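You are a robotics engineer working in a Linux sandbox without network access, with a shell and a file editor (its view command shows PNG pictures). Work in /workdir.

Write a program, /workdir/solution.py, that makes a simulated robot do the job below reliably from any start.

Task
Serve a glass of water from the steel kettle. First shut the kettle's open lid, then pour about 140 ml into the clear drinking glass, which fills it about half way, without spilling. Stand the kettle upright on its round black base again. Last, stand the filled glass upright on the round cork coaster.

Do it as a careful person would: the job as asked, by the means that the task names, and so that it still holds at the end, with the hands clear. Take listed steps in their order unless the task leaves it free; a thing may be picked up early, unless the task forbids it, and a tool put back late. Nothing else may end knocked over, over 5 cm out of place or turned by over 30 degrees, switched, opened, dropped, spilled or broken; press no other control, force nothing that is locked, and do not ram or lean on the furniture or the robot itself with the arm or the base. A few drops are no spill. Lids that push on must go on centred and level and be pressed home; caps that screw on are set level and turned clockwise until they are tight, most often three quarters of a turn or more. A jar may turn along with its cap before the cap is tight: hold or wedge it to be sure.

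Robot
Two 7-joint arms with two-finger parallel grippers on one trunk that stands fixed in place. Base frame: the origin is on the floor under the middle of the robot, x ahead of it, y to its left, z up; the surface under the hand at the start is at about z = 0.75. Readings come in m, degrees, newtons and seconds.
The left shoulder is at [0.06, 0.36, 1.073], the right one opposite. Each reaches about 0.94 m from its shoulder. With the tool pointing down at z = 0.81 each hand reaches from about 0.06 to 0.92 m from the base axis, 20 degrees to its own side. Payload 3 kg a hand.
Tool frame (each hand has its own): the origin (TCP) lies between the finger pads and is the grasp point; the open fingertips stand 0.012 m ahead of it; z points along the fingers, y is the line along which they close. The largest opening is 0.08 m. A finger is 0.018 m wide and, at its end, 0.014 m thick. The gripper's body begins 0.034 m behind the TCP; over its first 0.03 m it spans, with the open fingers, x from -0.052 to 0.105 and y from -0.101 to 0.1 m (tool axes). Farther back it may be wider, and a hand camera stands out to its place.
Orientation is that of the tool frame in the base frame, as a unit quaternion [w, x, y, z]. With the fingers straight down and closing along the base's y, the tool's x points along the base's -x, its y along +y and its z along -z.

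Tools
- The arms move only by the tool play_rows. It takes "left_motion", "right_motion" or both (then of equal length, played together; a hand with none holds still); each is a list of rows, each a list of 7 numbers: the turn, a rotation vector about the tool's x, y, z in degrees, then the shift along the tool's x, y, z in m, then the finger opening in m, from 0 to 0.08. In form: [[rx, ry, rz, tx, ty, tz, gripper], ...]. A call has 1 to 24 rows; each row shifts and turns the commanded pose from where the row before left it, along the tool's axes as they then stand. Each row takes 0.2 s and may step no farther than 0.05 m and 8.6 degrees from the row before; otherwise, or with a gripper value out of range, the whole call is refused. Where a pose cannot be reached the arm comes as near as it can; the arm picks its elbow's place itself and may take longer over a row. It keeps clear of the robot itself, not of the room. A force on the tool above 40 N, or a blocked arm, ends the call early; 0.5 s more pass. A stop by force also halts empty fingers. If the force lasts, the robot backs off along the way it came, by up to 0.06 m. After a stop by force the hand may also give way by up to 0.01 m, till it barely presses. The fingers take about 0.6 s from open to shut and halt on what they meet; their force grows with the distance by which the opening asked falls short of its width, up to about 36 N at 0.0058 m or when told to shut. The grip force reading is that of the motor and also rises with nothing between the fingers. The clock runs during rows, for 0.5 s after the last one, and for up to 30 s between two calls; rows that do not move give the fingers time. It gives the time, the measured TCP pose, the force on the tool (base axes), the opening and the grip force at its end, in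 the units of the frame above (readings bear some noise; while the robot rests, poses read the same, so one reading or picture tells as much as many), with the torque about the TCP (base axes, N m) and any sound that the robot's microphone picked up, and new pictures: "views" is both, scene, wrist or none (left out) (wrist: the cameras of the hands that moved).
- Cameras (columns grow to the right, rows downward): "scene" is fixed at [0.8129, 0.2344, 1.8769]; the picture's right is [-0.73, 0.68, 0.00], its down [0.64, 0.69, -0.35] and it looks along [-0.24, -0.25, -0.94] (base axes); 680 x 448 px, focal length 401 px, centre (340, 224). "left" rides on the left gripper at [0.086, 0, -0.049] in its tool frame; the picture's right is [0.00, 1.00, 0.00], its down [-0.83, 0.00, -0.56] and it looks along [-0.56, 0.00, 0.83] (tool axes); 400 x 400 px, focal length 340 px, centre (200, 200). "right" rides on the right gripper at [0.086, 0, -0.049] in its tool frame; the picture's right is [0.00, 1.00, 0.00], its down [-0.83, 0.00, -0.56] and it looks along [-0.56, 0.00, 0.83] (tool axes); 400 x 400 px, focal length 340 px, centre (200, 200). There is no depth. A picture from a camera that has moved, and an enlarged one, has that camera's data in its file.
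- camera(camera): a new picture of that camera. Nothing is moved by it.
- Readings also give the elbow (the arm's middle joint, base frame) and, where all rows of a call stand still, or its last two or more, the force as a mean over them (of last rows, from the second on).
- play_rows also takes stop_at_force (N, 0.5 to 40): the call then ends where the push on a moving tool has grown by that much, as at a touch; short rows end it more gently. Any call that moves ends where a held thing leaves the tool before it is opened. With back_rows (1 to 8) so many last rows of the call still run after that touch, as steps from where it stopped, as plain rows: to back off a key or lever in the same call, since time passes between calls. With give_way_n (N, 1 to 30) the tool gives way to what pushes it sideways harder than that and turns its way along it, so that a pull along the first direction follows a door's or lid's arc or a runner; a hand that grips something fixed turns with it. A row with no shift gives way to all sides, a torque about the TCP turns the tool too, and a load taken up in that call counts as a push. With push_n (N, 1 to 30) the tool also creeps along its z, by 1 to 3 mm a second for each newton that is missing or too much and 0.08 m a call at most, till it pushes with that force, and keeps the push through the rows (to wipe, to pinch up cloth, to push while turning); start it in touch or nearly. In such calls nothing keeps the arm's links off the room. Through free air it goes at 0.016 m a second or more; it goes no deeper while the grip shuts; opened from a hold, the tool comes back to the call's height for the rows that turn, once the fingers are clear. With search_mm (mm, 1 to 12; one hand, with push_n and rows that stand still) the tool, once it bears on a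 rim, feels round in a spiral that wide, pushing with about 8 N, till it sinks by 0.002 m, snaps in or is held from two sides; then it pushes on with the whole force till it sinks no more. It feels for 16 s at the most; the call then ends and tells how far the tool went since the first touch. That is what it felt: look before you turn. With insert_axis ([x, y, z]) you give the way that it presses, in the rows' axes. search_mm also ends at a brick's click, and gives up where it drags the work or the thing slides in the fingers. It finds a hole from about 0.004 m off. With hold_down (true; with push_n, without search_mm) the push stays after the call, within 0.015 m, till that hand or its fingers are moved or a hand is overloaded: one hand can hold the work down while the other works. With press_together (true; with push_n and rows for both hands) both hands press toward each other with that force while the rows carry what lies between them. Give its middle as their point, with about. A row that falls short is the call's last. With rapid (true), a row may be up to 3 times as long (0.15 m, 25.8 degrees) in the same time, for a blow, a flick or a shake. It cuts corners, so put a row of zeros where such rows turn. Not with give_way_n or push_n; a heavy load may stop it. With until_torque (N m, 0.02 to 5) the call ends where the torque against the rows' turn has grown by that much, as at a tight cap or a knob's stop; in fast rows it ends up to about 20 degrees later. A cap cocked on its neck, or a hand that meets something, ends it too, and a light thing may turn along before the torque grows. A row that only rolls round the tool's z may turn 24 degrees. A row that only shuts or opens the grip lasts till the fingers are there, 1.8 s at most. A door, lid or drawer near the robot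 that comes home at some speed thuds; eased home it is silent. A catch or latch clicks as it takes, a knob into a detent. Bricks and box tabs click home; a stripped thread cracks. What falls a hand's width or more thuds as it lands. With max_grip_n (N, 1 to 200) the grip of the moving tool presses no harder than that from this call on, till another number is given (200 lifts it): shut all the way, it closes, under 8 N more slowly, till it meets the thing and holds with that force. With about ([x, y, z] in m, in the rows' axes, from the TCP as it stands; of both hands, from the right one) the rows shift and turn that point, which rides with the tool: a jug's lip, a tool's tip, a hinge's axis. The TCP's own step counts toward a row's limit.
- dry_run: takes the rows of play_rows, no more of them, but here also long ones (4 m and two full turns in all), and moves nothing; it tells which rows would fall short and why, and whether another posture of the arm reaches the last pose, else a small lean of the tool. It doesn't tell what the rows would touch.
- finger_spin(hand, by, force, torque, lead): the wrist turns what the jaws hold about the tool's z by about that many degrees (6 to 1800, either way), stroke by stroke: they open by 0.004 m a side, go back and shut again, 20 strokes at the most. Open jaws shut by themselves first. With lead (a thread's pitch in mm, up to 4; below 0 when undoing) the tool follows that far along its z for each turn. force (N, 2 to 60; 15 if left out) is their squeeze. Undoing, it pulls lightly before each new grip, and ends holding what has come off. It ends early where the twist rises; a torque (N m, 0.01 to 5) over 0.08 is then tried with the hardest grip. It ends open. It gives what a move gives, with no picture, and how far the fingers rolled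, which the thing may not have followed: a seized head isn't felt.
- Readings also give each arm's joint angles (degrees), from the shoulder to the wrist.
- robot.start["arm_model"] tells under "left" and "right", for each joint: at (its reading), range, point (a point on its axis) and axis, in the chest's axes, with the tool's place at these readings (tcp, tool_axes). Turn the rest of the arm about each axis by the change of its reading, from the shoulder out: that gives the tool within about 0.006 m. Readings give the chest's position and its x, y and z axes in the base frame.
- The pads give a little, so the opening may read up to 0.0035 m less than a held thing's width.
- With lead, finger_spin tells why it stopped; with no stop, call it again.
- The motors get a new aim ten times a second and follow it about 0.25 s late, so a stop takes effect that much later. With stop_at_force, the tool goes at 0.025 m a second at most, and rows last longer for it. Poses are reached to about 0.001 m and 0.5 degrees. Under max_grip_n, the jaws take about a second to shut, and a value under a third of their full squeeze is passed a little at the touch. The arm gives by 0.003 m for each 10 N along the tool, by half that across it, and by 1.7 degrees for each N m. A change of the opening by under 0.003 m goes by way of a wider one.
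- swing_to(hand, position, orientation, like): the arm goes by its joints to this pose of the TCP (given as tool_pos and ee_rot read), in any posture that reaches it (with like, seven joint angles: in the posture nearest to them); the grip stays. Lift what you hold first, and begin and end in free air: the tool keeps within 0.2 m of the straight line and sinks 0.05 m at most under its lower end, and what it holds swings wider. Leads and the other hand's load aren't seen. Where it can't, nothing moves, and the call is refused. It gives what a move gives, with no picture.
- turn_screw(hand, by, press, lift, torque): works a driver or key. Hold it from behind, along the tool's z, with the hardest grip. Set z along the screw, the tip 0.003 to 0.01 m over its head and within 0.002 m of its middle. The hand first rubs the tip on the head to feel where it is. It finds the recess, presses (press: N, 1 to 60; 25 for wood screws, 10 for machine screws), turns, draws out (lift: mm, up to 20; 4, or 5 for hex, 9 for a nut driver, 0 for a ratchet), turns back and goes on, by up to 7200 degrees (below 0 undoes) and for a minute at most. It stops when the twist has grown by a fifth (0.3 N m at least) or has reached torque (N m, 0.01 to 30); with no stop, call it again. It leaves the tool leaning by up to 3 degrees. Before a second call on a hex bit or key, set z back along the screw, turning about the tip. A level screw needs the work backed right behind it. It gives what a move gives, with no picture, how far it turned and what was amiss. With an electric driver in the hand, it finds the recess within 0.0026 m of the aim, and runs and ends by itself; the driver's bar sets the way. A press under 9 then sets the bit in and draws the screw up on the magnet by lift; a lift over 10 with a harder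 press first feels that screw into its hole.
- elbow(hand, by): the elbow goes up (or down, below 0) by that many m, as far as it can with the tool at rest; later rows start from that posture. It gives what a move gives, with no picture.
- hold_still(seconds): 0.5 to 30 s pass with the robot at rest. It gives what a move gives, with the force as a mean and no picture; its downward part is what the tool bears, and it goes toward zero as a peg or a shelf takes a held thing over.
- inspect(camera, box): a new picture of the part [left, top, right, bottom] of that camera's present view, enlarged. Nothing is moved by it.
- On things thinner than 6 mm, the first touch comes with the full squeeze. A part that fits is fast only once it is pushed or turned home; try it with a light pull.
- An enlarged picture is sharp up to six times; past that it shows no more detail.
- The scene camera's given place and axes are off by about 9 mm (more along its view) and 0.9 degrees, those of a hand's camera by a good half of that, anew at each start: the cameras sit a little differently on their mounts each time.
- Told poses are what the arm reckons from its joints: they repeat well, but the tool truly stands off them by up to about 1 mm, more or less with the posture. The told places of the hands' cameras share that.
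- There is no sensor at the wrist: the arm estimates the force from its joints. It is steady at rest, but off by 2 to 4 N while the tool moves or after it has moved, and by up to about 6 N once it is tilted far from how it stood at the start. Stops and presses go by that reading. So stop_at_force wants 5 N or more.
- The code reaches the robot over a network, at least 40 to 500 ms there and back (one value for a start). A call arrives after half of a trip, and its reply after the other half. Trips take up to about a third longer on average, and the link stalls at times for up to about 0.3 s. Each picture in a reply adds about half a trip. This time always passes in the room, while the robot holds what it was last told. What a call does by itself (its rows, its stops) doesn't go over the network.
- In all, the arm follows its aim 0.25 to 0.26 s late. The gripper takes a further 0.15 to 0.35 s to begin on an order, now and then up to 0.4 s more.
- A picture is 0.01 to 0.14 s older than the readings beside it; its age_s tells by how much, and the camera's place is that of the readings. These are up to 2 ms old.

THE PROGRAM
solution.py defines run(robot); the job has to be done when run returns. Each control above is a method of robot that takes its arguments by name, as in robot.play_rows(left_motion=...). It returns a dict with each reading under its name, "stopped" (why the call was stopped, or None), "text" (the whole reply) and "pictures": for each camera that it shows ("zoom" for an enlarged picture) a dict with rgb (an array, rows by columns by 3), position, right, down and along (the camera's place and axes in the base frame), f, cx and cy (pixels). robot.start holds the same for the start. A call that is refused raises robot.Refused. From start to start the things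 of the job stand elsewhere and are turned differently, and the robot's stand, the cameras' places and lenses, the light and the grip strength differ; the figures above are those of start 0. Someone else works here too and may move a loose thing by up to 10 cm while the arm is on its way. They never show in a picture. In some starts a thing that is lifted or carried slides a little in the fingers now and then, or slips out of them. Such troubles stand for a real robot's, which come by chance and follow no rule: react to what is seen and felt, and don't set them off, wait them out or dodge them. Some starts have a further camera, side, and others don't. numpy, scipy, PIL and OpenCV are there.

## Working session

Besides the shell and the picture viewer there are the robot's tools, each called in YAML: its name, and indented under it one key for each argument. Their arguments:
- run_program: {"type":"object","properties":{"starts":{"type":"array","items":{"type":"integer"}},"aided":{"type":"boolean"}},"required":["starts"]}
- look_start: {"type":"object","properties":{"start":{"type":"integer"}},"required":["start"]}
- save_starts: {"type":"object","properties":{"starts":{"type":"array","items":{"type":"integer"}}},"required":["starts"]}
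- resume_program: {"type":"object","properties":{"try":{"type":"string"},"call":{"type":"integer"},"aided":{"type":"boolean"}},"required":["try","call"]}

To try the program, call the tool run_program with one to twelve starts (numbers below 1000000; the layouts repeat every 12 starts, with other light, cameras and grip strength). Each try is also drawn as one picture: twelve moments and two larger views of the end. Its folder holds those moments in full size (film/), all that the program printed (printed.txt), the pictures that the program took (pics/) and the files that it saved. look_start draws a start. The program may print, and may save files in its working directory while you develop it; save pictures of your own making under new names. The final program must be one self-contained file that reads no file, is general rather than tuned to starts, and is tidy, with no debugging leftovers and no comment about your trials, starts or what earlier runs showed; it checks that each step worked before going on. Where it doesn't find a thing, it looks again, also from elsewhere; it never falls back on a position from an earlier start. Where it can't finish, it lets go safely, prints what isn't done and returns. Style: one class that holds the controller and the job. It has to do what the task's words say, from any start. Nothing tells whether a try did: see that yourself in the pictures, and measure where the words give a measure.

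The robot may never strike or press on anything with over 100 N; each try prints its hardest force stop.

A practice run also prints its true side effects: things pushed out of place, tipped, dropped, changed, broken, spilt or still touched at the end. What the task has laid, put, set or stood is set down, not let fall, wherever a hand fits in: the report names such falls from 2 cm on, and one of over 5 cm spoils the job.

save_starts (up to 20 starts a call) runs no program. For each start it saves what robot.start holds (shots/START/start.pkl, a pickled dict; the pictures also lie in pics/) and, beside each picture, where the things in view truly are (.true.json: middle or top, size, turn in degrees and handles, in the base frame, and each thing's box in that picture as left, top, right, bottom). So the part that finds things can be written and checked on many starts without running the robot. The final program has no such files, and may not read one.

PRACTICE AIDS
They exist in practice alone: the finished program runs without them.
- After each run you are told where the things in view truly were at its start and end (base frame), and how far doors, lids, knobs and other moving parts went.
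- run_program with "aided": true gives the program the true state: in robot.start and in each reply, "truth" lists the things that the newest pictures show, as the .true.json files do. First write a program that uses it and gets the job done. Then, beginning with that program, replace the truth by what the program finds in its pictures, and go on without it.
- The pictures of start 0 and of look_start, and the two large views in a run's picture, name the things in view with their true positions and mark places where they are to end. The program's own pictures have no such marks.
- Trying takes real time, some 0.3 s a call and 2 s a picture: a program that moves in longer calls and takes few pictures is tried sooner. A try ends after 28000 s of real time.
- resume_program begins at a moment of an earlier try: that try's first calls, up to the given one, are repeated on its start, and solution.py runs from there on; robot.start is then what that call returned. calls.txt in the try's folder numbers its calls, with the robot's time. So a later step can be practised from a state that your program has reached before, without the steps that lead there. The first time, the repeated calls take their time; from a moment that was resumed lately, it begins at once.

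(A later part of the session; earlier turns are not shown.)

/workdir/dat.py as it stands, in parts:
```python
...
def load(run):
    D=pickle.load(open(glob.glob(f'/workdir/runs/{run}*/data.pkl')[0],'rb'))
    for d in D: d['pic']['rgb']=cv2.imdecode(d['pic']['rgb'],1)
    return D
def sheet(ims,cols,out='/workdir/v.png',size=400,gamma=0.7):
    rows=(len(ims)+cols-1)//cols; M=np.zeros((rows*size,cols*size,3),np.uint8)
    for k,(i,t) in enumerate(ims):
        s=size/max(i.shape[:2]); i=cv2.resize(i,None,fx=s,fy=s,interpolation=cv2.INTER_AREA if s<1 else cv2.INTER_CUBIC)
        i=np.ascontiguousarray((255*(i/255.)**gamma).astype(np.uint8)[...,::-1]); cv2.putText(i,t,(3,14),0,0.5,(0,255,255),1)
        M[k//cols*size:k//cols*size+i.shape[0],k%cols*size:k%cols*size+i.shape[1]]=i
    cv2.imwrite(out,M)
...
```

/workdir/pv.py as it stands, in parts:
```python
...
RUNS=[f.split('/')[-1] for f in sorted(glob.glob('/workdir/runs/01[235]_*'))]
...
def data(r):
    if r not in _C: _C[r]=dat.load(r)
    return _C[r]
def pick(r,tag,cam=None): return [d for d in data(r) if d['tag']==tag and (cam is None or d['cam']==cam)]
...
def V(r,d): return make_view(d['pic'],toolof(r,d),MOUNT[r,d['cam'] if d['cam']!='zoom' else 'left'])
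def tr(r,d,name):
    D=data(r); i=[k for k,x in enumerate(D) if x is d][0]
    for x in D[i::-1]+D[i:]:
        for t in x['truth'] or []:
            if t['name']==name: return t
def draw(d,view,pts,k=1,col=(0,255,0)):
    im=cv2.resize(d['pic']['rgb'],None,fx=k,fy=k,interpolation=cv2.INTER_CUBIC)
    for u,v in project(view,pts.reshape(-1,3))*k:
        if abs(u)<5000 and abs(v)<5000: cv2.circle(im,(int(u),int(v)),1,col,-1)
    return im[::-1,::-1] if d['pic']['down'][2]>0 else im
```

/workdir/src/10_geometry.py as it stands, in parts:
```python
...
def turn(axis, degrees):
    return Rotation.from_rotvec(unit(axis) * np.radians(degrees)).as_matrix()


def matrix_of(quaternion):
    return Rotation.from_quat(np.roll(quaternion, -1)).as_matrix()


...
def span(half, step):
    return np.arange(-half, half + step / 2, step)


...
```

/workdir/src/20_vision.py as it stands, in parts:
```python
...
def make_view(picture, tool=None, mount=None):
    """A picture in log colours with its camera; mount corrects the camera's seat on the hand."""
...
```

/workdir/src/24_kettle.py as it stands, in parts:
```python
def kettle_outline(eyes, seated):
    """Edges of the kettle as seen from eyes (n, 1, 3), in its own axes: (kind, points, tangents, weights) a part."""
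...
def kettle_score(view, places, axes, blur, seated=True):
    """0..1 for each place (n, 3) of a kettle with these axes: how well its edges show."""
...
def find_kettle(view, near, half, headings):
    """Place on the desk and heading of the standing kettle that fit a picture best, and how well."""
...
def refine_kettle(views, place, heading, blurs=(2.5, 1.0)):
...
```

```bash
cd /workdir; cat src/23_glass.py src/24_kettle.py; cat dev/trace.py
```

```text
def wall_score(view, places, blur):
    """0..1 for each place: how clearly the two sides of a glass standing there show, lighter inside."""
    heights = np.linspace(0.012, GLASS_HEIGHT - 0.004, 20)
    total = count = 0
    for side in (-1, 1):
        points, tangents = silhouette((view["position"] - places)[:, None], heights,
                                      GLASS_FOOT + GLASS_TAPER * heights, np.full(20, GLASS_TAPER), side)
        uv, normal = across(view, places[:, None] + points, tangents)
        inner, outer = (colours(view, uv + k * side * (0.5 + blur) * normal, blur).mean(-1) for k in (1, -1))
        step, seen = np.maximum(0, inner - outer), in_picture(view, uv)
        total, count = total + (step / (step + 0.08) * seen).sum(-1), count + seen.sum(-1)
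    return total / np.maximum(count, 16)


def side_score(view, places, blur):
    return (wall_score(view, places, blur) + rim_score(view, places, blur)) / 2


def aim_at_glass(view, glass):
    """Camera axes that put the glass of a side view at its known place, and how well it shows there."""
    def turned(angles):
        return dict(view, axes=view["axes"] @ Rotation.from_rotvec([*angles, 0]).as_matrix())

    angles = max(grid(span(0.03, 0.003), span(0.03, 0.003)), key=lambda a: side_score(turned(a), glass[None], 1.8)[0])
    angles, quality = climb(lambda a: side_score(turned(a), glass[None], 1.0)[0], angles, [0.001, 0.001])
    return turned(angles)["axes"], quality


def water_volume(level):
    """Millilitres in the glass at a level above the desk."""
    low, high = GLASS_FOOT - GLASS_WALL + GLASS_TAPER * np.array([GLASS_FLOOR, level])
    return 1e6 * np.pi / 3 * (level - GLASS_FLOOR) * (low ** 2 + low * high + high ** 2)


def water_gained(view, before, glass):
    """Millilitres in the glass, from the far edge of the water that is new since before; 0 if none shows."""
    levels = np.arange(GLASS_FLOOR, GLASS_HEIGHT - 0.012, 0.00025)
    out = radial(np.radians(bearing(glass - view["position"]) + np.linspace(-60, 60, 25)))
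    points = glass + (GLASS_FOOT - GLASS_WALL + GLASS_TAPER * levels)[:, None, None] * out + levels[:, None, None] * Z

    def gain(rise):
        uv = project(view, points + rise * Z)
        return (colours(view, uv, 1.2) - colours(before, uv, 1.2)) @ [-0.3, 0.3, 1.0]

    steps = np.median(gain(-0.001) - gain(0.001), axis=1)
    if steps.max() < 0.06:
        return 0.0
    top = levels[steps >= max(0.06, 0.45 * steps.max())].max()
    return water_volume(levels[np.argmax(steps * (levels > top - 0.004))])


def kettle_outline(eyes, seated):
    """Edges of the kettle as seen from eyes (n, 1, 3), in its own axes: (kind, points, tangents, weights) a part."""
    heights = np.linspace(BODY[0, 0], BODY[0, -1], 14)
    radii, slopes = (CubicSpline(*BODY)(heights, order) for order in (0, 1))
    line = CubicSpline(np.linspace(0, 1, len(HANDLE)), np.insert(HANDLE, 1, 0, axis=1))
    middle, along = line(np.linspace(0, 1, 22)), unit(line(np.linspace(0, 1, 22), 1))
    thick, wide = HANDLE_SECTION[0] * np.cross(along, Y), HANDLE_SECTION[1] * Y
    sideways = np.cross(along, middle - eyes)
    share = unit(np.stack([(sideways * thick).sum(-1), sideways @ wide], -1))
    parts = []
    for sign in (-1, 1):
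        points, tangents = silhouette(eyes, heights, radii, slopes, sign)
        parts.append(("step", points, tangents, points[..., 0] > -0.65 * radii))
        parts.append(("dark", middle + sign * (share[..., :1] * thick + share[..., 1:] * wide), -sign * along, 1))
        root = SPOUT_ROOT * [1, sign, 1]
        parts.append(("light", np.linspace(LIP, root, 8), (root - LIP)[None], (eyes[..., 0] > -0.15) & (eyes[..., 2] > 0.22)))
    out = radial(np.arctan2(eyes[..., 1], eyes[..., 0]) + np.linspace(-1.2, 1.2, 16))
    for (radius, height), sign in [(MOUTH, 1), (FOOT, -1)] + seated * [(BASE, 1)]:
        parts.append(("dark", radius * out + height * Z, sign * np.cross(Z, out), out[..., 0] > -0.85))
    return parts


def kettle_score(view, places, axes, blur, seated=True):
    """0..1 for each place (n, 3) of a kettle with these axes: how well its edges show."""
    total = count = 0
    outward = np.swapaxes(axes, -1, -2)
    for kind, points, tangents, weights in kettle_outline((view["position"] - places)[:, None] @ axes, seated):
        uv, normal = across(view, places[:, None] + points @ outward, tangents @ outward)
        one, other = (colours(view, uv + k * (0.5 + blur) * normal, blur) for k in (1, -1))
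        if kind == "step":
            step = np.sqrt(((one - other) ** 2).mean(-1))
        elif kind == "dark":
            step = np.maximum(0, (other - one).mean(-1))
        else:
            step = np.maximum(0, (2 * colours(view, uv, blur) - one - other).mean(-1))
        total = total + (weights * step / (step + 0.3) * in_picture(view, uv)).sum(-1)
        count = count + (weights + 0 * step).sum(-1)
    return total / count


def find_kettle(view, near, half, headings):
    """Place on the desk and heading of the standing kettle that fit a picture best, and how well."""
    step = 0.006 if max(half) > 0.05 else 0.003
    places = on_desk(near) + grid(span(half[0], step), span(half[1], step), [0.0])
    places = places[in_picture(view, project(view, places + 0.1 * Z))]
    if not len(places):
        return on_desk(near), headings[0], 0.0
    blur = round(0.45 * step * view["f"] / np.linalg.norm(view["position"] - on_desk(near)), 1)
    rough = kettle_score(view, places, turn(Z, np.mean(headings)), blur)
    found = []
    for _ in range(3):
        place = places[np.argmax(rough)]
        rough[np.linalg.norm(places - place, axis=1) < 0.02] = 0
        heading = max(headings, key=lambda h: kettle_score(view, place[None], turn(Z, h), blur)[0])
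        found.append(refine_kettle([view], place, heading, (blur, 1.0)))
    return max(found, key=lambda f: f[2])


def refine_kettle(views, place, heading, blurs=(2.5, 1.0)):
    values = [place[0], place[1], heading]
    for blur in blurs:
        values, quality = climb(
            lambda v: np.mean([kettle_score(view, on_desk(v)[None], turn(Z, v[2]), blur)[0] for view in views]),
            values, [0.002, 0.002, 2.0])
    return on_desk(values), values[2], quality


def refine_held(view, place, axes):
    """Pose of the carried kettle near an expected one, and how well it fits; it swings about its handle."""
    pivot = place + axes @ HOLD
    spread = np.array([0.003, 0.004, 0.003, 0.08, 0.06, 0.12])
    dice = np.random.default_rng(0)

    def poses(values):
        turned = axes @ Rotation.from_rotvec(values[:, 3:]).as_matrix()
        return pivot + values[:, :3] @ axes.T - turned @ HOLD, turned

    values = dice.normal(size=(1500, 6)) * spread * [0.4, 0.4, 0.4, 0.7, 1, 1]
    for blur in (3.0, 3.0, 2.0, 2.0, 1.5, 1.5, 1.0, 1.0, 1.0):
        quality = kettle_score(view, *poses(values), blur, False)
        best = values[np.argsort(0.003 * ((values / spread) ** 2).sum(1) - quality)[:25]]
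        values = np.vstack([best, best[dice.integers(10, size=250)]
                            + 0.6 * (best[dice.integers(25, size=250)] - best[dice.integers(25, size=250)])
                            + 0.01 * blur * spread * dice.normal(size=(250, 6))])
    (place,), (axes,) = poses(best[:1])
    return place, axes, quality.max()


def lid_angle(view, place, axes):
    """Degrees by which the lid stands open, 0 if no raised lid shows; the view must be from the kettle's side."""
    def darkness(angle):
        frame = axes @ turn(Y, -angle)
        line = place + axes @ HINGE + np.linspace(0.055, 0.085, 8)[:, None] * frame[:, 0]
        on, over, under = (colours(view, project(view, line + offset * frame[:, 2]), 2.0).mean(-1)
                           for offset in (-0.002, 0.022, -0.04))
        return np.median(np.minimum(over, under) - on)

    angle = max(range(45, 100, 3), key=darkness)
    return angle if darkness(angle) > 0.25 else 0


def base_score(view, places, blur, count=32):
    """0..1 for each place on the desk: how clearly the near half of the kettle's black base shows."""
    eyes = (view["position"] - places)[:, None]
    out = radial(np.arctan2(eyes[..., 1], eyes[..., 0]) + np.linspace(-1.6, 1.6, count))
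    uv, normal = across(view, places[:, None] + BASE[0] * out + BASE[1] * Z, np.cross(Z, out))
    inner, outer = (colours(view, uv + k * (1 + blur) * normal, blur).mean(-1) for k in (1, -1))
    step = np.maximum(0, outer - inner)
    return (step / (step + 0.3) * in_picture(view, uv)).mean(-1)


def find_side_wall(view):
    """y of the foot of a light wall to the left of the desk, or None."""
    ys = np.arange(0.3, 0.8, 0.002)
    uv = project(view, grid(ys, np.linspace(0.4, 0.7, 25), [DESK])[:, [1, 0, 2]].reshape(len(ys), -1, 3))
    blue = colours(view, uv, 1.0)[..., 2]
    steps = np.median((blue[4:] - blue[:-4]) * in_picture(view, uv[4:]), axis=1)
    return ys[2 + np.argmax(steps)] if steps.max() > 0.3 else None




# ================= development wrapper
import pickle as _pk, sys as _sys, time as _time, traceback as _tb
_LOG=[]; _D=[]; _TXT=[]; _T0=_time.time(); _NOW={'t':0,'truth':{}}
def _say(*a):
    _TXT.append('%6.1f '%_NOW['t']+' '.join(str(x) for x in a))
def _who():
    f=_sys._getframe(2); n=[]
    while f:
        if 'self' in f.f_locals and type(f.f_locals['self']).__name__=='WaterServer' and not f.f_code.co_name.startswith('<'): n.append(f.f_code.co_name)
        f=f.f_back
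    return '/'.join(x for x in n[::-1] if x not in('run','try_move','move','look','fill_glass'))
def _f(x):
    if isinstance(x,dict): return '{}'
    if isinstance(x,(tuple,list)): return '('+' '.join(_f(y) for y in x)+')'
    if isinstance(x,np.ndarray) and x.shape==(3,3): return 'ypr'+str(Rotation.from_matrix(x).as_euler('ZYX',degrees=True).round(1))
    if isinstance(x,np.ndarray): return str(x.round(4))
    if isinstance(x,(float,np.floating)): return '%.3f'%x
    return str(x)
class _R:
    def __init__(s,r): s._r=r; s.start=r.start; s.Refused=r.Refused; s.n=0
    def __getattr__(s,name):
        def call(**kw):
            who=_who(); s.n+=1
            try: o=getattr(s._r,name)(**kw)
            except Exception as e: _say('REFUSED',name,who,e); raise
            _NOW['t']=o.get('t',_NOW['t']); rd={k:v for k,v in o.items() if k not in('pictures','truth','arm_model')}
            _LOG.append(dict(rd,call=name,who=who,kw=kw,n=s.n,real=_time.time()-_T0))
            if 'left_tool_pos' in o: _NOW['read']=rd
            if name in('camera','inspect'):
                cam='zoom' if name=='inspect' else kw['camera']; pic=dict(o['pictures'][cam]); pic['rgb']=cv2.imencode('.png',pic['rgb'])[1]
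                _D.append(dict(tag=who,cam=cam,pic=pic,truth=o.get('truth'),read=_NOW.get('read'),n=s.n))
                tt=''
                for t in o.get('truth') or []:
                    if t['name'] in('glass','coaster','kettle'):
                        v=(tuple(t.get('centre',t.get('top'))),t.get('tilt'),t['yaw'] if t['name']=='kettle' else None)
                        if _NOW['truth'].get(t['name'])!=v: tt+=' TRUE %s %s'%(t['name'],v)
                        _NOW['truth'][t['name']]=v
                _say('#%d pic%d'%(s.n,len(_D)-1),cam,who,tt)
            else:
                h=kw.get('hand') or ('left' if 'left_motion' in kw else 'right')
                _say('#%d'%s.n,name[:5],h[0],who,o[h+'_tool_pos'],'F',o[h+'_force'],'w',o[h+'_grip_width'],('STOP '+str(o['stopped'])) if o['stopped'] else '',*[l for l in o['text'].splitlines() if 'heard' in l])
            return o
        return call
def _spy(name):
    fn=globals()[name]
    def g(*a,**k):
        r=fn(*a,**k); _say('     ',name,a[1].__name__ if name=='find_round' else '',_f(r)); return r
    globals()[name]=g
for _n in('find_round','find_kettle','refine_held','finger_fit','find_side_wall','lid_angle','water_gained','aim_at_glass'): _spy(_n)
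def run(robot):
    w=WaterServer(_R(robot))
    try: w.run()
    except Exception: _say(_tb.format_exc()); print(_tb.format_exc())
    finally:
        _pk.dump(_D,open('data.pkl','wb')); _pk.dump(_LOG,open('log.pkl','wb')); _pk.dump({'mount':w.mount,'arms':w.arms,'wall':w.wall},open('state.pkl','wb'))
        open('trace.txt','w').write('\n'.join(_TXT)+'\n'); print('t',_NOW['t'],'real',round(_time.time()-_T0))
```

```bash
cd /workdir; cat pv.py; cat dat.py; cat dev/lib.py; ls runs runs/016_start9
```

```text
import glob,pickle,sys,time
import numpy as np,cv2
for f in sorted(glob.glob('/workdir/src/[12]*.py')): exec(compile(open(f).read(),f,'exec'))
import dat
from dat import sheet
np.set_printoptions(precision=4,suppress=True,linewidth=200)
RUNS=[f.split('/')[-1] for f in sorted(glob.glob('/workdir/runs/01[235]_*'))]
_C={}
def data(r):
    if r not in _C: _C[r]=dat.load(r)
    return _C[r]
def pick(r,tag,cam=None): return [d for d in data(r) if d['tag']==tag and (cam is None or d['cam']==cam)]
def toolof(r,d):
    "tool pose from the told camera pose"
    h=d['cam'] if d['cam']!='zoom' else 'left'
    s=pick(r,'start',h)[0]; p0=np.array(s['read'][h+'_tool_pos']); R0=matrix_of(s['read'][h+'_ee_rot'])
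    A=lambda p:np.array([p['right'],p['down'],p['along']]).T
    R=A(d['pic'])@A(s['pic']).T@R0
    return d['pic']['position']-R@R0.T@(s['pic']['position']-p0),R
try: MOUNT=pickle.load(open('/workdir/mount.pkl','rb'))
except Exception: MOUNT={}
def calib(r,h):
    ds=[pick(r,t,h)[0] for t in('fing0','fing0.04')]
    ws=[d['read'].get(h+'_grip_width',w) for d,w in zip(ds,(0,0.04))]
    return finger_fit([make_view(d['pic']) for d in ds],toolof(r,ds[0]),ws)
def V(r,d): return make_view(d['pic'],toolof(r,d),MOUNT[r,d['cam'] if d['cam']!='zoom' else 'left'])
def tr(r,d,name):
    D=data(r); i=[k for k,x in enumerate(D) if x is d][0]
    for x in D[i::-1]+D[i:]:
        for t in x['truth'] or []:
            if t['name']==name: return t
def draw(d,view,pts,k=1,col=(0,255,0)):
    im=cv2.resize(d['pic']['rgb'],None,fx=k,fy=k,interpolation=cv2.INTER_CUBIC)
    for u,v in project(view,pts.reshape(-1,3))*k:
        if abs(u)<5000 and abs(v)<5000: cv2.circle(im,(int(u),int(v)),1,col,-1)
    return im[::-1,::-1] if d['pic']['down'][2]>0 else im
import pickle,cv2,sys,numpy as np,glob
def load(run):
    D=pickle.load(open(glob.glob(f'/workdir/runs/{run}*/data.pkl')[0],'rb'))
    for d in D: d['pic']['rgb']=cv2.imdecode(d['pic']['rgb'],1)
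    return D
def sheet(ims,cols,out='/workdir/v.png',size=400,gamma=0.7):
    rows=(len(ims)+cols-1)//cols; M=np.zeros((rows*size,cols*size,3),np.uint8)
    for k,(i,t) in enumerate(ims):
        s=size/max(i.shape[:2]); i=cv2.resize(i,None,fx=s,fy=s,interpolation=cv2.INTER_AREA if s<1 else cv2.INTER_CUBIC)
        i=np.ascontiguousarray((255*(i/255.)**gamma).astype(np.uint8)[...,::-1]); cv2.putText(i,t,(3,14),0,0.5,(0,255,255),1)
        M[k//cols*size:k//cols*size+i.shape[0],k%cols*size:k%cols*size+i.shape[1]]=i
    cv2.imwrite(out,M)
def upright(p):
    return p['rgb'][::-1,::-1] if p['down'][2]>0 else p['rgb']
if __name__=='__main__':
    D=load(sys.argv[1]); tags=sys.argv[4:]
    sheet([(upright(d['pic']),d['tag']+' '+d['cam']) for d in D if not tags or d['tag'] in tags],int(sys.argv[2]),size=int(sys.argv[3]))
import numpy as np, cv2, pickle, time
from scipy.spatial.transform import Rotation as Rot
np.set_printoptions(precision=4, suppress=True, linewidth=200)
def qR(q): return Rot.from_quat([q[1],q[2],q[3],q[0]]).as_matrix()
def Rq(R):
    q=Rot.from_matrix(R).as_quat(); return [float(q[3]),float(q[0]),float(q[1]),float(q[2])]
def unit(v): v=np.asarray(v,float); return v/np.linalg.norm(v)
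def rot(ax,deg): return Rot.from_rotvec(unit(ax)*np.radians(deg)).as_matrix()
DOWN=np.array([[-1,0,0],[0,1,0],[0,0,-1.]])
def tool(yaw=0,pitch=0,roll=0):
    "pitch: fingers from straight down toward heading yaw; roll about tool z"
    return rot([0,0,1],yaw)@rot([0,1,0],-pitch)@DOWN@rot([0,0,1],roll)
CAMP=np.array([0.086,0,-0.049]); CAMA=unit([-0.5628,0,0.8265])
def look_pose(campos,target):
    d=unit(np.asarray(target,float)-campos)
    yaw=np.degrees(np.arctan2(d[1],d[0])); p=np.degrees(np.arccos(-d[2]))-34.25
    R=tool(yaw,p)
    return np.asarray(campos)-R@CAMP,R
class B:
    def __init__(s,robot):
        s.r=robot; s.last=robot.start; s.grip={h:robot.start[h+'_grip_width'] for h in('left','right')}
        for h in s.grip: s.grip[h]=min(0.08,round(s.grip[h],3))
        s.n=0; s.log=[]
    def pose(s,h): return np.array(s.last[h+'_tool_pos']),qR(s.last[h+'_ee_rot'])
    def note(s,o,tag=''):
        s.last=o
        s.log.append({k:v for k,v in o.items() if k not in('pictures',)}|{'tag':tag})
        return o
    def rows(s,p0,R0,way,g,step=0.04,ang=7):
        rows=[]
        for p1,R1 in way:
            p1=np.asarray(p1,float)
            rv=Rot.from_matrix(R0.T@R1).as_rotvec()
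            n=int(max(1,np.ceil(np.linalg.norm(p1-p0)/step),np.ceil(np.degrees(np.linalg.norm(rv))/ang)))
            R=R0.copy()
            for i in range(n):
                rows.append([*np.degrees(rv/n),*(R.T@(p1-p0)/n),g]); R=R@Rot.from_rotvec(rv/n).as_matrix()
            p0,R0=p1,R1
        return [[float(x) for x in r] for r in rows]
    def go(s,h,p,R=None,g=None,step=0.04,ang=7,**kw):
        p0,R0=s.pose(h)
        if R is None: R=R0
        if g is not None: s.grip[h]=g
        rows=s.rows(p0,R0,[(p,R)],s.grip[h],step,ang)
        for i in range(0,len(rows),24):
            o=s.note(s.r.play_rows(**{h+'_motion':rows[i:i+24]},**kw))
            if o['stopped']: print('STOPPED',o['stopped']); break
        p1,R1=s.pose(h)
        print(f"t={o['t']:.1f}",h,'go',np.asarray(p),'err',(p1-p)*1000,'ang %.2f'%np.degrees(Rot.from_matrix(R.T@R1).magnitude()),'F',o[h+'_force'],'T',o[h+'_ft_torque'],'w',o[h+'_grip_width'],'q',o[h+'_joint angles'])
        return o
    def setgrip(s,h,g,**kw):
        s.grip[h]=g
        o=s.note(s.r.play_rows(**{h+'_motion':[[0,0,0,0,0,0,g]]*3},**kw))
        print(h,'grip',o[h+'_grip_width'],o[h+'_grip_force'],'F',o[h+'_force'],'T',o[h+'_ft_torque'],o['stopped'])
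        return o
    def save(s,name,pic):
        pickle.dump(pic,open(name+'.pkl','wb')); cv2.imwrite('my_'+name+'.png',pic['rgb'][...,::-1])
    def snap(s,cam,name):
        o=s.r.camera(camera=cam); pic=o['pictures'][cam]; s.save(name,pic); return pic
    def zoom(s,cam,box,name):
        o=s.r.inspect(camera=cam,box=[int(b) for b in box]); pic=o['pictures']['zoom']; s.save(name,pic); return pic
    def truth(s,o=None):
        t=(o or s.r.start)['truth']
        return t
def project(pic,P):
    d=np.asarray(P,float)-pic['position']; z=d@pic['along']
    return np.stack([pic['cx']+pic['f']*(d@pic['right'])/z,pic['cy']+pic['f']*(d@pic['down'])/z],-1)
def ray(pic,uv):
    uv=np.asarray(uv,float)
    return pic['along']+((uv[...,0:1]-pic['cx'])*pic['right']+(uv[...,1:2]-pic['cy'])*pic['down'])/pic['f']
def onplane(pic,uv,n,c):
    d=ray(pic,uv); n=np.asarray(n,float); t=(c-pic['position']@n)/(d@n)
    return pic['position']+d*t[...,None]
def boxof(pic,P,m):
    uv=project(pic,P); r=m*pic['f']/((np.asarray(P)-pic['position'])@pic['along'])
    h,w=pic['rgb'].shape[:2]
    return [max(0,uv[0]-r),max(0,uv[1]-r),min(w,uv[0]+r),min(h,uv[1]+r)]
def get(o,name):
    for t in o.get('truth',[]):
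        if t['name']==name: return t
def show(o,*names):
    for n in names:
        t=get(o,n)
        print('   T',n,None if t is None else {k:v for k,v in t.items() if k not in('name','moves','shut_open','axis','pivot')})
Z=np.array([0,0,1.])
class KF:
    def __init__(s,Bx,By,yaw=87):
        a=np.radians(yaw); s.f=np.array([np.cos(a),np.sin(a),0]); s.s=np.cross(s.f,Z); s.O=np.array([Bx,By,0.75]); s.yaw=yaw
    def P(s,u,z,v=0): return s.O+u*s.f+z*Z+v*s.s
    def side(s,g):
        g=np.radians(g); x=np.cos(g)*Z-np.sin(g)*s.f; return np.stack([x,np.cross(s.s,x),s.s],1)
def kpose(o):
    "kettle rotation (cols f, left, up) and origin (axis at table level) from truth"
    k=get(o,'kettle'); l=get(o,'kettle lid'); w=get(o,'kettle switch')
    A=[];Bp=[]
    if k: A+=[[-0.0272,0,0.108],[-0.1215,0,0.127]]; Bp+=[k['centre'],k['handles'][0]]
    if l: A+=[[-0.049,0,0.199],list(np.array([-0.049,0,0.199])+rot([0,1,0],-l['now'])@[0.0495,0,-0.007])]; Bp+=[l['pivot'],l['centre']]
    if w: A+=[[-0.088,0,0.203]]; Bp+=[w['pivot']]
    if not l: return None
    A=np.array(A);Bp=np.array(Bp)
    a=np.vstack([A-A.mean(0),[0,-0.1,0]]); bb=np.vstack([Bp-Bp.mean(0),0.1*np.array(l['axis'])])
    R=Rot.align_vectors(bb,a)[0].as_matrix()
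    return Bp.mean(0)-R@A.mean(0),R
def kshow(o,b=None):
    r=kpose(o)
    if r is None: print('   no kettle'); return
    O,R=r
    e=Rot.from_matrix(R).as_euler('ZYX',degrees=True)
    txt=''
    if b:
        p,Rt=b.pose('right'); Rr=R.T@Rt
        txt=' tcp in kettle %s gamma %.1f z_t %s'%(R.T@(p-O),np.degrees(np.arctan2(Rr[2,1],Rr[0,1])),Rr[:,2])
    print('   kettle O',O,'yaw,pitch,roll',np.round(e,1),'lip',O+R@[0.072,0,0.179],txt)
    return r
runs:
002_start1
003_start0
004_start3
005_start3
006_start3
007_start9
008_start9
009_start9
010_start9
011_start5
011_start8
012_start11
013_start1
013_start2
013_start3
014_start0
014_start2
014_start3
014_start4
015_start12
015_start13
015_start16
015_start17
015_start18
015_start19
015_start20
015_start22
016_start1
016_start9

runs/016_start9:
calls.txt
data.pkl
film
film.png
log.pkl
pics
printed.txt
solution.py
state.pkl
trace.txt
```

```bash
cd /workdir; cut -c1-210 runs/016_start9/trace.txt | sed -n 1,140p
```

```text
   1.4 #1 swing l calibrate/swing [0.3801, 0.3001, 1.2504] F [0.9, -0.2, -0.6] w 0.08 
   3.5 #2 play_ l calibrate/grip [0.3802, 0.3002, 1.2503] F [1.1, -0.4, -0.6] w 0.0 
   3.5 #3 pic0 left calibrate  TRUE kettle ((0.832, 0.008, 0.858), 0, -93.0) TRUE glass ((0.712, 0.269, 0.8), 0, None) TRUE coaster ((0.348, 0.093, 0.756), None, None)
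   5.1 #4 play_ l calibrate/grip [0.3802, 0.3002, 1.2503] F [0.8, -0.3, -0.9] w 0.04 
   5.1 #5 pic1 left calibrate 
   5.1       finger_fit  (([ 0.0017  0.0004 -0.0008] ypr[ 0.1  0.  -0.1]) 0.441)
   7.4 #6 play_ l calibrate/grip [0.3802, 0.3002, 1.2503] F [1.2, -0.2, -1.1] w 0.08 
   9.1 #7 swing r calibrate/swing [0.3798, -0.1502, 1.2499] F [0.2, 1.2, 0.7] w 0.08 
  10.9 #8 play_ r calibrate/grip [0.38, -0.1502, 1.2499] F [0.4, 1.1, 1.0] w 0.0 
  10.9 #9 pic2 right calibrate 
  12.6 #10 play_ r calibrate/grip [0.38, -0.1502, 1.2499] F [0.5, 1.2, 1.3] w 0.04 
  12.6 #11 pic3 right calibrate 
  12.6       finger_fit  (([-0.0043  0.0049  0.0085] ypr[ 0.1 -0.  -0.2]) 0.451)
  14.8 #12 play_ r calibrate/grip [0.38, -0.1503, 1.2499] F [0.5, 0.9, 1.1] w 0.08 
  17.1 #13 swing r calibrate/rest/swing [0.4, -0.5004, 1.2002] F [-1.2, 0.9, -1.4] w 0.08 
  17.1 #14 pic4 left calibrate 
  17.1       find_side_wall  0.550
  18.6 #15 swing l shut_lid/scan_for_kettle/swing [0.52, 0.25, 1.2495] F [-2.3, -2.9, -1.9] w 0.08 
  18.6 #16 pic5 left shut_lid/scan_for_kettle 
  18.6       find_kettle  ([0.8398 0.0342 0.75  ] 86.367 0.643)
  21.6 #17 swing l shut_lid/look_at_lid/swing [0.6741, 0.0447, 1.1179] F [-0.5, -1.5, -1.2] w 0.08 
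  21.6 #18 pic6 left shut_lid/look_at_lid 
  21.6       find_kettle  ([0.8363 0.0359 0.75  ] 87.048 0.624)
  21.6       lid_angle  75
  24.6 #19 play_ l shut_lid/push_lid [0.8324, -0.0391, 1.0315] F [-1.5, -2.0, -1.2] w 0.0 
  27.8 #20 play_ l shut_lid/push_lid [0.8377, 0.0622, 0.9837] F [-1.2, -4.7, 0.6] w 0.0  heard: click
  28.7 #21 play_ l shut_lid/push_lid [0.8371, 0.0611, 0.9889] F [-2.7, -4.8, -1.9] w 0.0 
  30.1 #22 play_ l shut_lid/push_lid [0.7854, 0.0388, 1.091] F [-3.0, -3.8, -1.0] w 0.0 
  31.8 #23 play_ l shut_lid/push_lid/grip [0.7857, 0.039, 1.0908] F [-2.6, -4.0, -1.4] w 0.08 
  33.7 #24 swing l shut_lid/look_at_lid/swing [0.6695, 0.0449, 1.118] F [1.2, -2.7, -2.2] w 0.08 
  33.7 #25 pic7 left shut_lid/look_at_lid 
  33.7       find_kettle  ([0.8369 0.0358 0.75  ] 87.013 0.626)
  33.7       lid_angle  0
  36.9 #26 swing l scan/swing [0.3802, 0.3002, 1.2498] F [0.2, -1.2, -0.9] w 0.08 
  36.9 #27 pic8 left scan 
  36.9       find_round rim_score ([0.717  0.2704 0.75  ] 0.728)
  36.9       find_round cork_score ([0.3522 0.0929 0.75  ] 0.651)
  39.8 #28 swing l bring_glass/hover/swing [0.6369, 0.2697, 1.0098] F [-2.0, -0.6, -1.1] w 0.08 
  39.8 #29 pic9 left bring_glass/hover  TRUE coaster ((0.348, 0.093, 0.753), 0, None)
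  39.8       find_round rim_score ([0.7133 0.2697 0.75  ] 0.911)
  41.3 #30 play_ l bring_glass/hover [0.6685, 0.2702, 0.9306] F [-0.4, -1.8, -1.2] w 0.08 
  41.3 #31 pic10 left bring_glass/hover  TRUE coaster ((0.348, 0.093, 0.756), None, None) TRUE coaster ((0.348, 0.093, 0.753), 0, None)
  41.3       find_round rim_score ([0.7133 0.2698 0.75  ] 0.818)
  42.8 #32 play_ l bring_glass/hover [0.6687, 0.2691, 0.8752] F [-2.8, -1.1, -0.7] w 0.08 
  42.8 #33 pic11 left bring_glass/hover  TRUE coaster ((0.348, 0.093, 0.756), None, None) TRUE coaster ((0.348, 0.093, 0.753), 0, None)
  42.8       find_round rim_score ([0.7124 0.2697 0.75  ] 0.643)
  44.6 #34 play_ l bring_glass/grasp_glass [0.6676, 0.2704, 0.8208] F [-1.0, -1.7, -1.0] w 0.08 
  46.4 #35 play_ l bring_glass/grasp_glass [0.7118, 0.2699, 0.8203] F [-1.2, -0.4, -1.4] w 0.08 
  48.0 #36 play_ l bring_glass/grasp_glass/grip [0.7119, 0.2695, 0.8202] F [-2.0, -1.0, -0.9] w 0.0751 
  49.3 #37 play_ l bring_glass/carry_glass [0.7122, 0.2702, 0.8351] F [-0.6, -2.7, -2.3] w 0.0751 
  50.8 #38 play_ l bring_glass/carry_glass [0.647, 0.2684, 0.8358] F [0.1, -1.4, -3.6] w 0.0751 
  52.2 #39 play_ l bring_glass/carry_glass [0.6465, 0.1956, 0.8348] F [-1.1, -1.2, -4.2] w 0.0751 
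  54.7 #40 play_ l bring_glass/set_glass_down [0.6472, 0.1966, 0.8204] F [-2.4, -3.2, -2.9] w 0.0751 STOP stopped in row 8 (left hand): the force on the tool changed by as much as was asked; the commanded pose 
  56.1 #41 play_ l bring_glass/set_glass_down/release_glass/grip [0.6473, 0.1966, 0.8205] F [-2.8, -2.4, -0.6] w 0.08 
  58.0 #42 play_ l bring_glass/set_glass_down/release_glass [0.6014, 0.1966, 0.82] F [1.1, -1.5, -0.7] w 0.08 
  59.2 #43 play_ l bring_glass/set_glass_down/release_glass/rise [0.6022, 0.1969, 0.9403] F [-2.1, -3.1, 0.1] w 0.08 
  59.2 #44 pic12 left bring_glass  TRUE glass ((0.647, 0.196, 0.8), 0, None) TRUE coaster ((0.348, 0.093, 0.756), None, None) TRUE coaster ((0.348, 0.093, 0.753), 0, None)
  59.2       find_round rim_score ([0.6484 0.1972 0.75  ] 0.874)
  60.4 #45 play_ l bring_glass/rise [0.6018, 0.197, 0.9699] F [0.6, -1.7, -1.9] w 0.08 
  63.7 #46 swing l swing [0.5203, 0.3252, 1.0389] F [-2.1, -5.0, -0.7] w 0.08 
  64.9 #47 play_ l  [0.5208, 0.3256, 0.9096] F [-0.6, -4.5, -0.8] w 0.08 
  65.9 #48 play_ r take_kettle/face_handle/grip [0.3999, -0.4999, 1.2] F [-1.3, 0.0, -2.0] w 0.08 
  68.8 #49 swing r take_kettle/face_handle/swing [0.6728, -0.0182, 1.0798] F [0.4, -2.8, -0.7] w 0.08 
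  68.8 #50 pic13 right take_kettle/face_handle  TRUE coaster ((0.348, 0.093, 0.756), None, None) TRUE coaster ((0.348, 0.093, 0.753), 0, None)
  68.8       find_kettle  ([0.8373 0.0363 0.75  ] 86.837 0.345)
  71.3 #51 play_ r take_kettle/face_handle [0.6632, -0.0168, 0.9007] F [1.5, -1.9, 1.7] w 0.08 
  71.3 #52 pic14 right take_kettle/face_handle  TRUE coaster ((0.348, 0.093, 0.756), None, None) TRUE coaster ((0.348, 0.093, 0.753), 0, None)
  73.6 #53 play_ r take_kettle/face_handle [0.6742, -0.0161, 1.079] F [0.6, -2.5, -0.1] w 0.08 
  74.7 #54 play_ r take_kettle/face_handle/grip [0.6743, -0.0164, 1.0791] F [0.8, -2.7, 0.1] w 0.08 
  74.7 #55 pic15 right take_kettle/face_handle  TRUE coaster ((0.348, 0.093, 0.756), None, None) TRUE coaster ((0.348, 0.093, 0.753), 0, None)
  74.7       find_kettle  ([0.838  0.0371 0.75  ] 86.489 0.350)
  77.3 #56 play_ r take_kettle/face_handle [0.663, -0.0144, 0.9003] F [0.3, -3.8, 3.3] w 0.08 
  77.3 #57 pic16 right take_kettle/face_handle  TRUE coaster ((0.348, 0.093, 0.756), None, None) TRUE coaster ((0.348, 0.093, 0.753), 0, None)
  79.6 #58 play_ r take_kettle/face_handle [0.6745, -0.0158, 1.0794] F [0.6, -1.7, 1.4] w 0.08 
  80.6 #59 play_ r take_kettle/face_handle/grip [0.6744, -0.0158, 1.0794] F [0.9, -2.3, 1.5] w 0.08 
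  80.6 #60 pic17 right take_kettle/face_handle  TRUE coaster ((0.348, 0.093, 0.756), None, None) TRUE coaster ((0.348, 0.093, 0.753), 0, None)
  80.6       find_kettle  ([0.837  0.0362 0.75  ] 86.755 0.344)
  83.5 #61 play_ r take_kettle/face_handle [0.6633, -0.0169, 0.9005] F [2.7, -3.0, 0.9] w 0.08 
  83.5 #62 pic18 right take_kettle/face_handle  TRUE coaster ((0.348, 0.093, 0.756), None, None) TRUE coaster ((0.348, 0.093, 0.753), 0, None)
  85.9 #63 play_ r take_kettle/face_handle [0.6736, -0.0167, 1.0798] F [0.3, -1.7, -0.5] w 0.08 
  86.9 #64 play_ r take_kettle/face_handle/grip [0.6736, -0.0166, 1.0794] F [1.2, -1.3, 1.0] w 0.08 
  86.9 #65 pic19 right take_kettle/face_handle  TRUE coaster ((0.348, 0.093, 0.756), None, None) TRUE coaster ((0.348, 0.093, 0.753), 0, None)
  86.9       find_kettle  ([0.8377 0.0368 0.75  ] 86.506 0.357)
  89.7 #66 play_ r take_kettle/face_handle [0.6635, -0.0148, 0.9004] F [2.3, -4.8, 2.1] w 0.08 
  89.7 #67 pic20 right take_kettle/face_handle  TRUE coaster ((0.348, 0.093, 0.756), None, None) TRUE coaster ((0.348, 0.093, 0.753), 0, None)
  91.9 #68 play_ r take_kettle/face_handle [0.6728, -0.0174, 1.0804] F [0.9, -0.3, 0.1] w 0.08 
  94.7 #69 swing r let_go/rest/swing [0.3995, -0.5002, 1.2002] F [-0.9, 0.4, 0.2] w 0.08 
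  96.5 #70 play_ l let_go/rest/rise [0.5213, 0.3253, 0.9698] F [-1.2, -2.9, -1.3] w 0.08 
  99.8 #71 swing l let_go/rest/swing [0.3805, 0.2997, 1.2503] F [1.9, -1.0, -1.1] w 0.08 
```

```bash
cd /workdir; cat >> pv.py <<'EOF'
# ---- runs made with dev/trace.py
def st(r): return pickle.load(open(glob.glob(f'/workdir/runs/{r}*/state.pkl')[0],'rb'))
def W(r,i):
    d=data(r)[i]; h=d['cam'] if d['cam']!='zoom' else 'left'
    tool=(np.array(d['read'][h+'_tool_pos']),matrix_of(d['read'][h+'_ee_rot']))
    return make_view(d['pic'],tool,st(r)['mount'][h])
def outline_pts(view,place,axes,seated=True):
    eyes=((view['position']-place)@axes)[None,None]
    return np.vstack([place+(np.broadcast_to(p,(1,)+p.shape[-2:])[0][np.broadcast_to(w,(1,p.shape[-2]))[0]>0])@axes.T for k,p,t,w in kettle_outline(eyes,seated)])
EOF
cat > t_a.py <<'EOF'
from pv import *
ims=[]
for r in ('016_start9','016_start1'):
    D=data(r); idx=[i for i,d in enumerate(D) if 'face_handle' in d['tag']][:2]
    vs=[W(r,i) for i in idx]
    t=tr(r,D[idx[0]],'kettle'); k=np.array([t['centre'][0]+.0015,t['centre'][1]+.0272,.75])
    p,h,q=refine_kettle(vs,k+[.003,.002,0],87)
    print(r,k,p,h,q,[kettle_score(v,p[None],turn(Z,h),1.0)[0] for v in vs])
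    for i,v in zip(idx,vs): ims.append((draw(D[i],v,outline_pts(v,p,turn(Z,h)),2),r))
sheet(ims,2,size=600)
EOF
python t_a.py
```

```text
016_start9 [0.8335 0.0352 0.75  ] [0.8371 0.0362 0.75  ] 87.18497852278665 0.28416794538497925 [np.float32(0.34202546), np.float32(0.22631046)]
016_start1 [0.8835 0.0352 0.75  ] [0.8852 0.0321 0.75  ] 86.40852415950334 0.3882293999195099 [np.float32(0.37421888), np.float32(0.40223992)]
```

View /workdir/v.png

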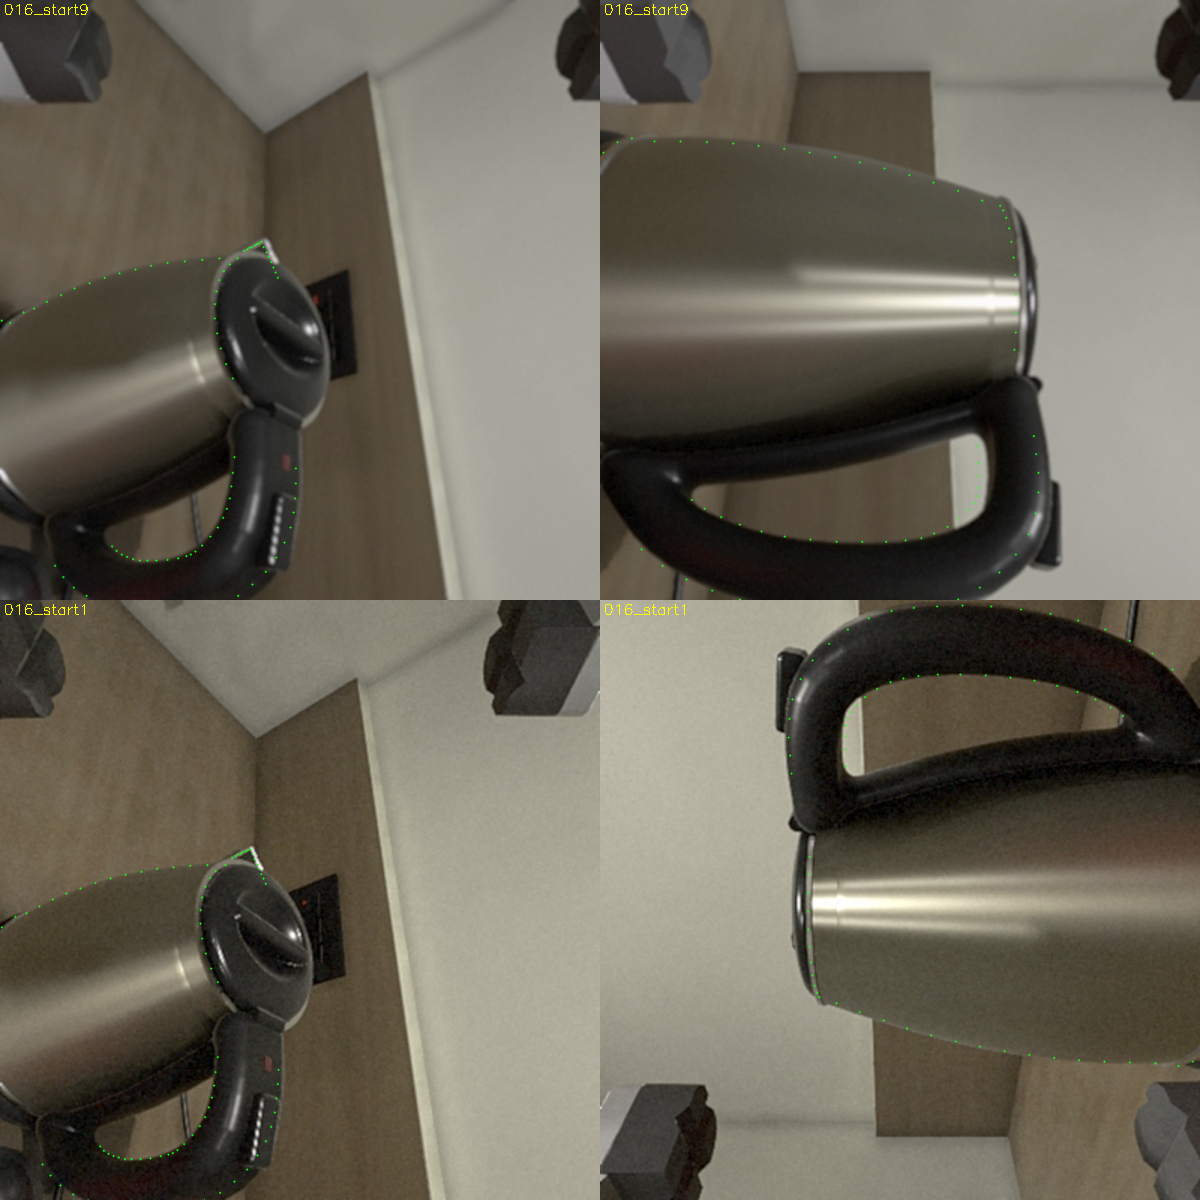

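```bash
cd /workdir; cat > t_a.py <<'EOF'
from pv import *
def both(r):
    D=data(r)
    if r[:3]=='016':
        idx=[i for i,d in enumerate(D) if 'face_handle' in d['tag']][:2]; return [W(r,i) for i in idx],D[idx[0]]
    ds=[pick(r,t,'right') for t in('r1','r2')]
    if not all(ds): return None,None
    return [V(r,d[0]) for d in ds],ds[0][0]
for r in ['016_start9','016_start1']+[r for r in RUNS if r[:3]=='015']:
    vs,d=both(r)
    if vs is None: continue
    t=tr(r,d,'kettle'); k=np.array([t['centre'][0]+.0015,t['centre'][1]+.0272,.75])
    p,h,q=refine_kettle(vs,k+[.003,.002,0],87)
    false=[refine_kettle(vs,k+o,87)[2] for o in ([.04,0,0],[-.04,0,0],[0,.04,0],[0,-.04,0],[0.03,0.03,0])]
    f1=[find_kettle(vs[0],k+o,(0.03,0.03),87+span(40,5))[2] for o in ([0,0,0],[.08,0,0],[-.08,0,0],[0,.08,0],[0,-.08,0])]
    print(r,(p-k)*1000,round(h,1),'q %.2f'%q,np.round(false,2),np.round(f1,2))
EOF
python t_a.py
```

```text
016_start9 [3.5849 1.0039 0.    ] 87.2 q 0.28 [0.16 0.16 0.15 0.07 0.13] [0.34 0.21 0.15 0.19 0.13]
016_start1 [ 1.6669 -3.0647  0.    ] 86.4 q 0.39 [0.23 0.15 0.15 0.25 0.14] [0.4  0.2  0.15 0.18 0.14]
015_start12 [-1.3921 -0.1223  0.    ] 86.9 q 0.48 [0.29 0.48 0.16 0.08 0.15] [0.47 0.2  0.16 0.2  0.19]
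015_start13 [-0.809 -0.734  0.   ] 86.6 q 0.38 [0.37 0.24 0.15 0.26 0.14] [0.39 0.19 0.15 0.19 0.16]
015_start16 [1.4123 0.9993 0.    ] 86.6 q 0.32 [0.19 0.14 0.15 0.23 0.13] [0.39 0.21 0.15 0.19 0.12]
015_start17 [-0.3268 -2.3873  0.    ] 87.0 q 0.42 [0.21 0.14 0.14 0.06 0.13] [0.39 0.17 0.14 0.19 0.13]
015_start18 [-0.9899 -0.4169  0.    ] 87.0 q 0.46 [0.25 0.17 0.16 0.06 0.14] [0.45 0.22 0.15 0.2  0.19]
015_start19 [-0.1005  2.1516  0.    ] 87.5 q 0.37 [0.24 0.14 0.16 0.07 0.13] [0.43 0.23 0.14 0.19 0.15]
015_start20 [-2.4861  2.111   0.    ] 86.8 q 0.38 [0.22 0.11 0.15 0.09 0.13] [0.4  0.2  0.16 0.17 0.14]
015_start22 [ 0.0784 -2.5051  0.    ] 87.0 q 0.41 [0.21 0.18 0.14 0.05 0.13] [0.4  0.19 0.15 0.19 0.13]
```

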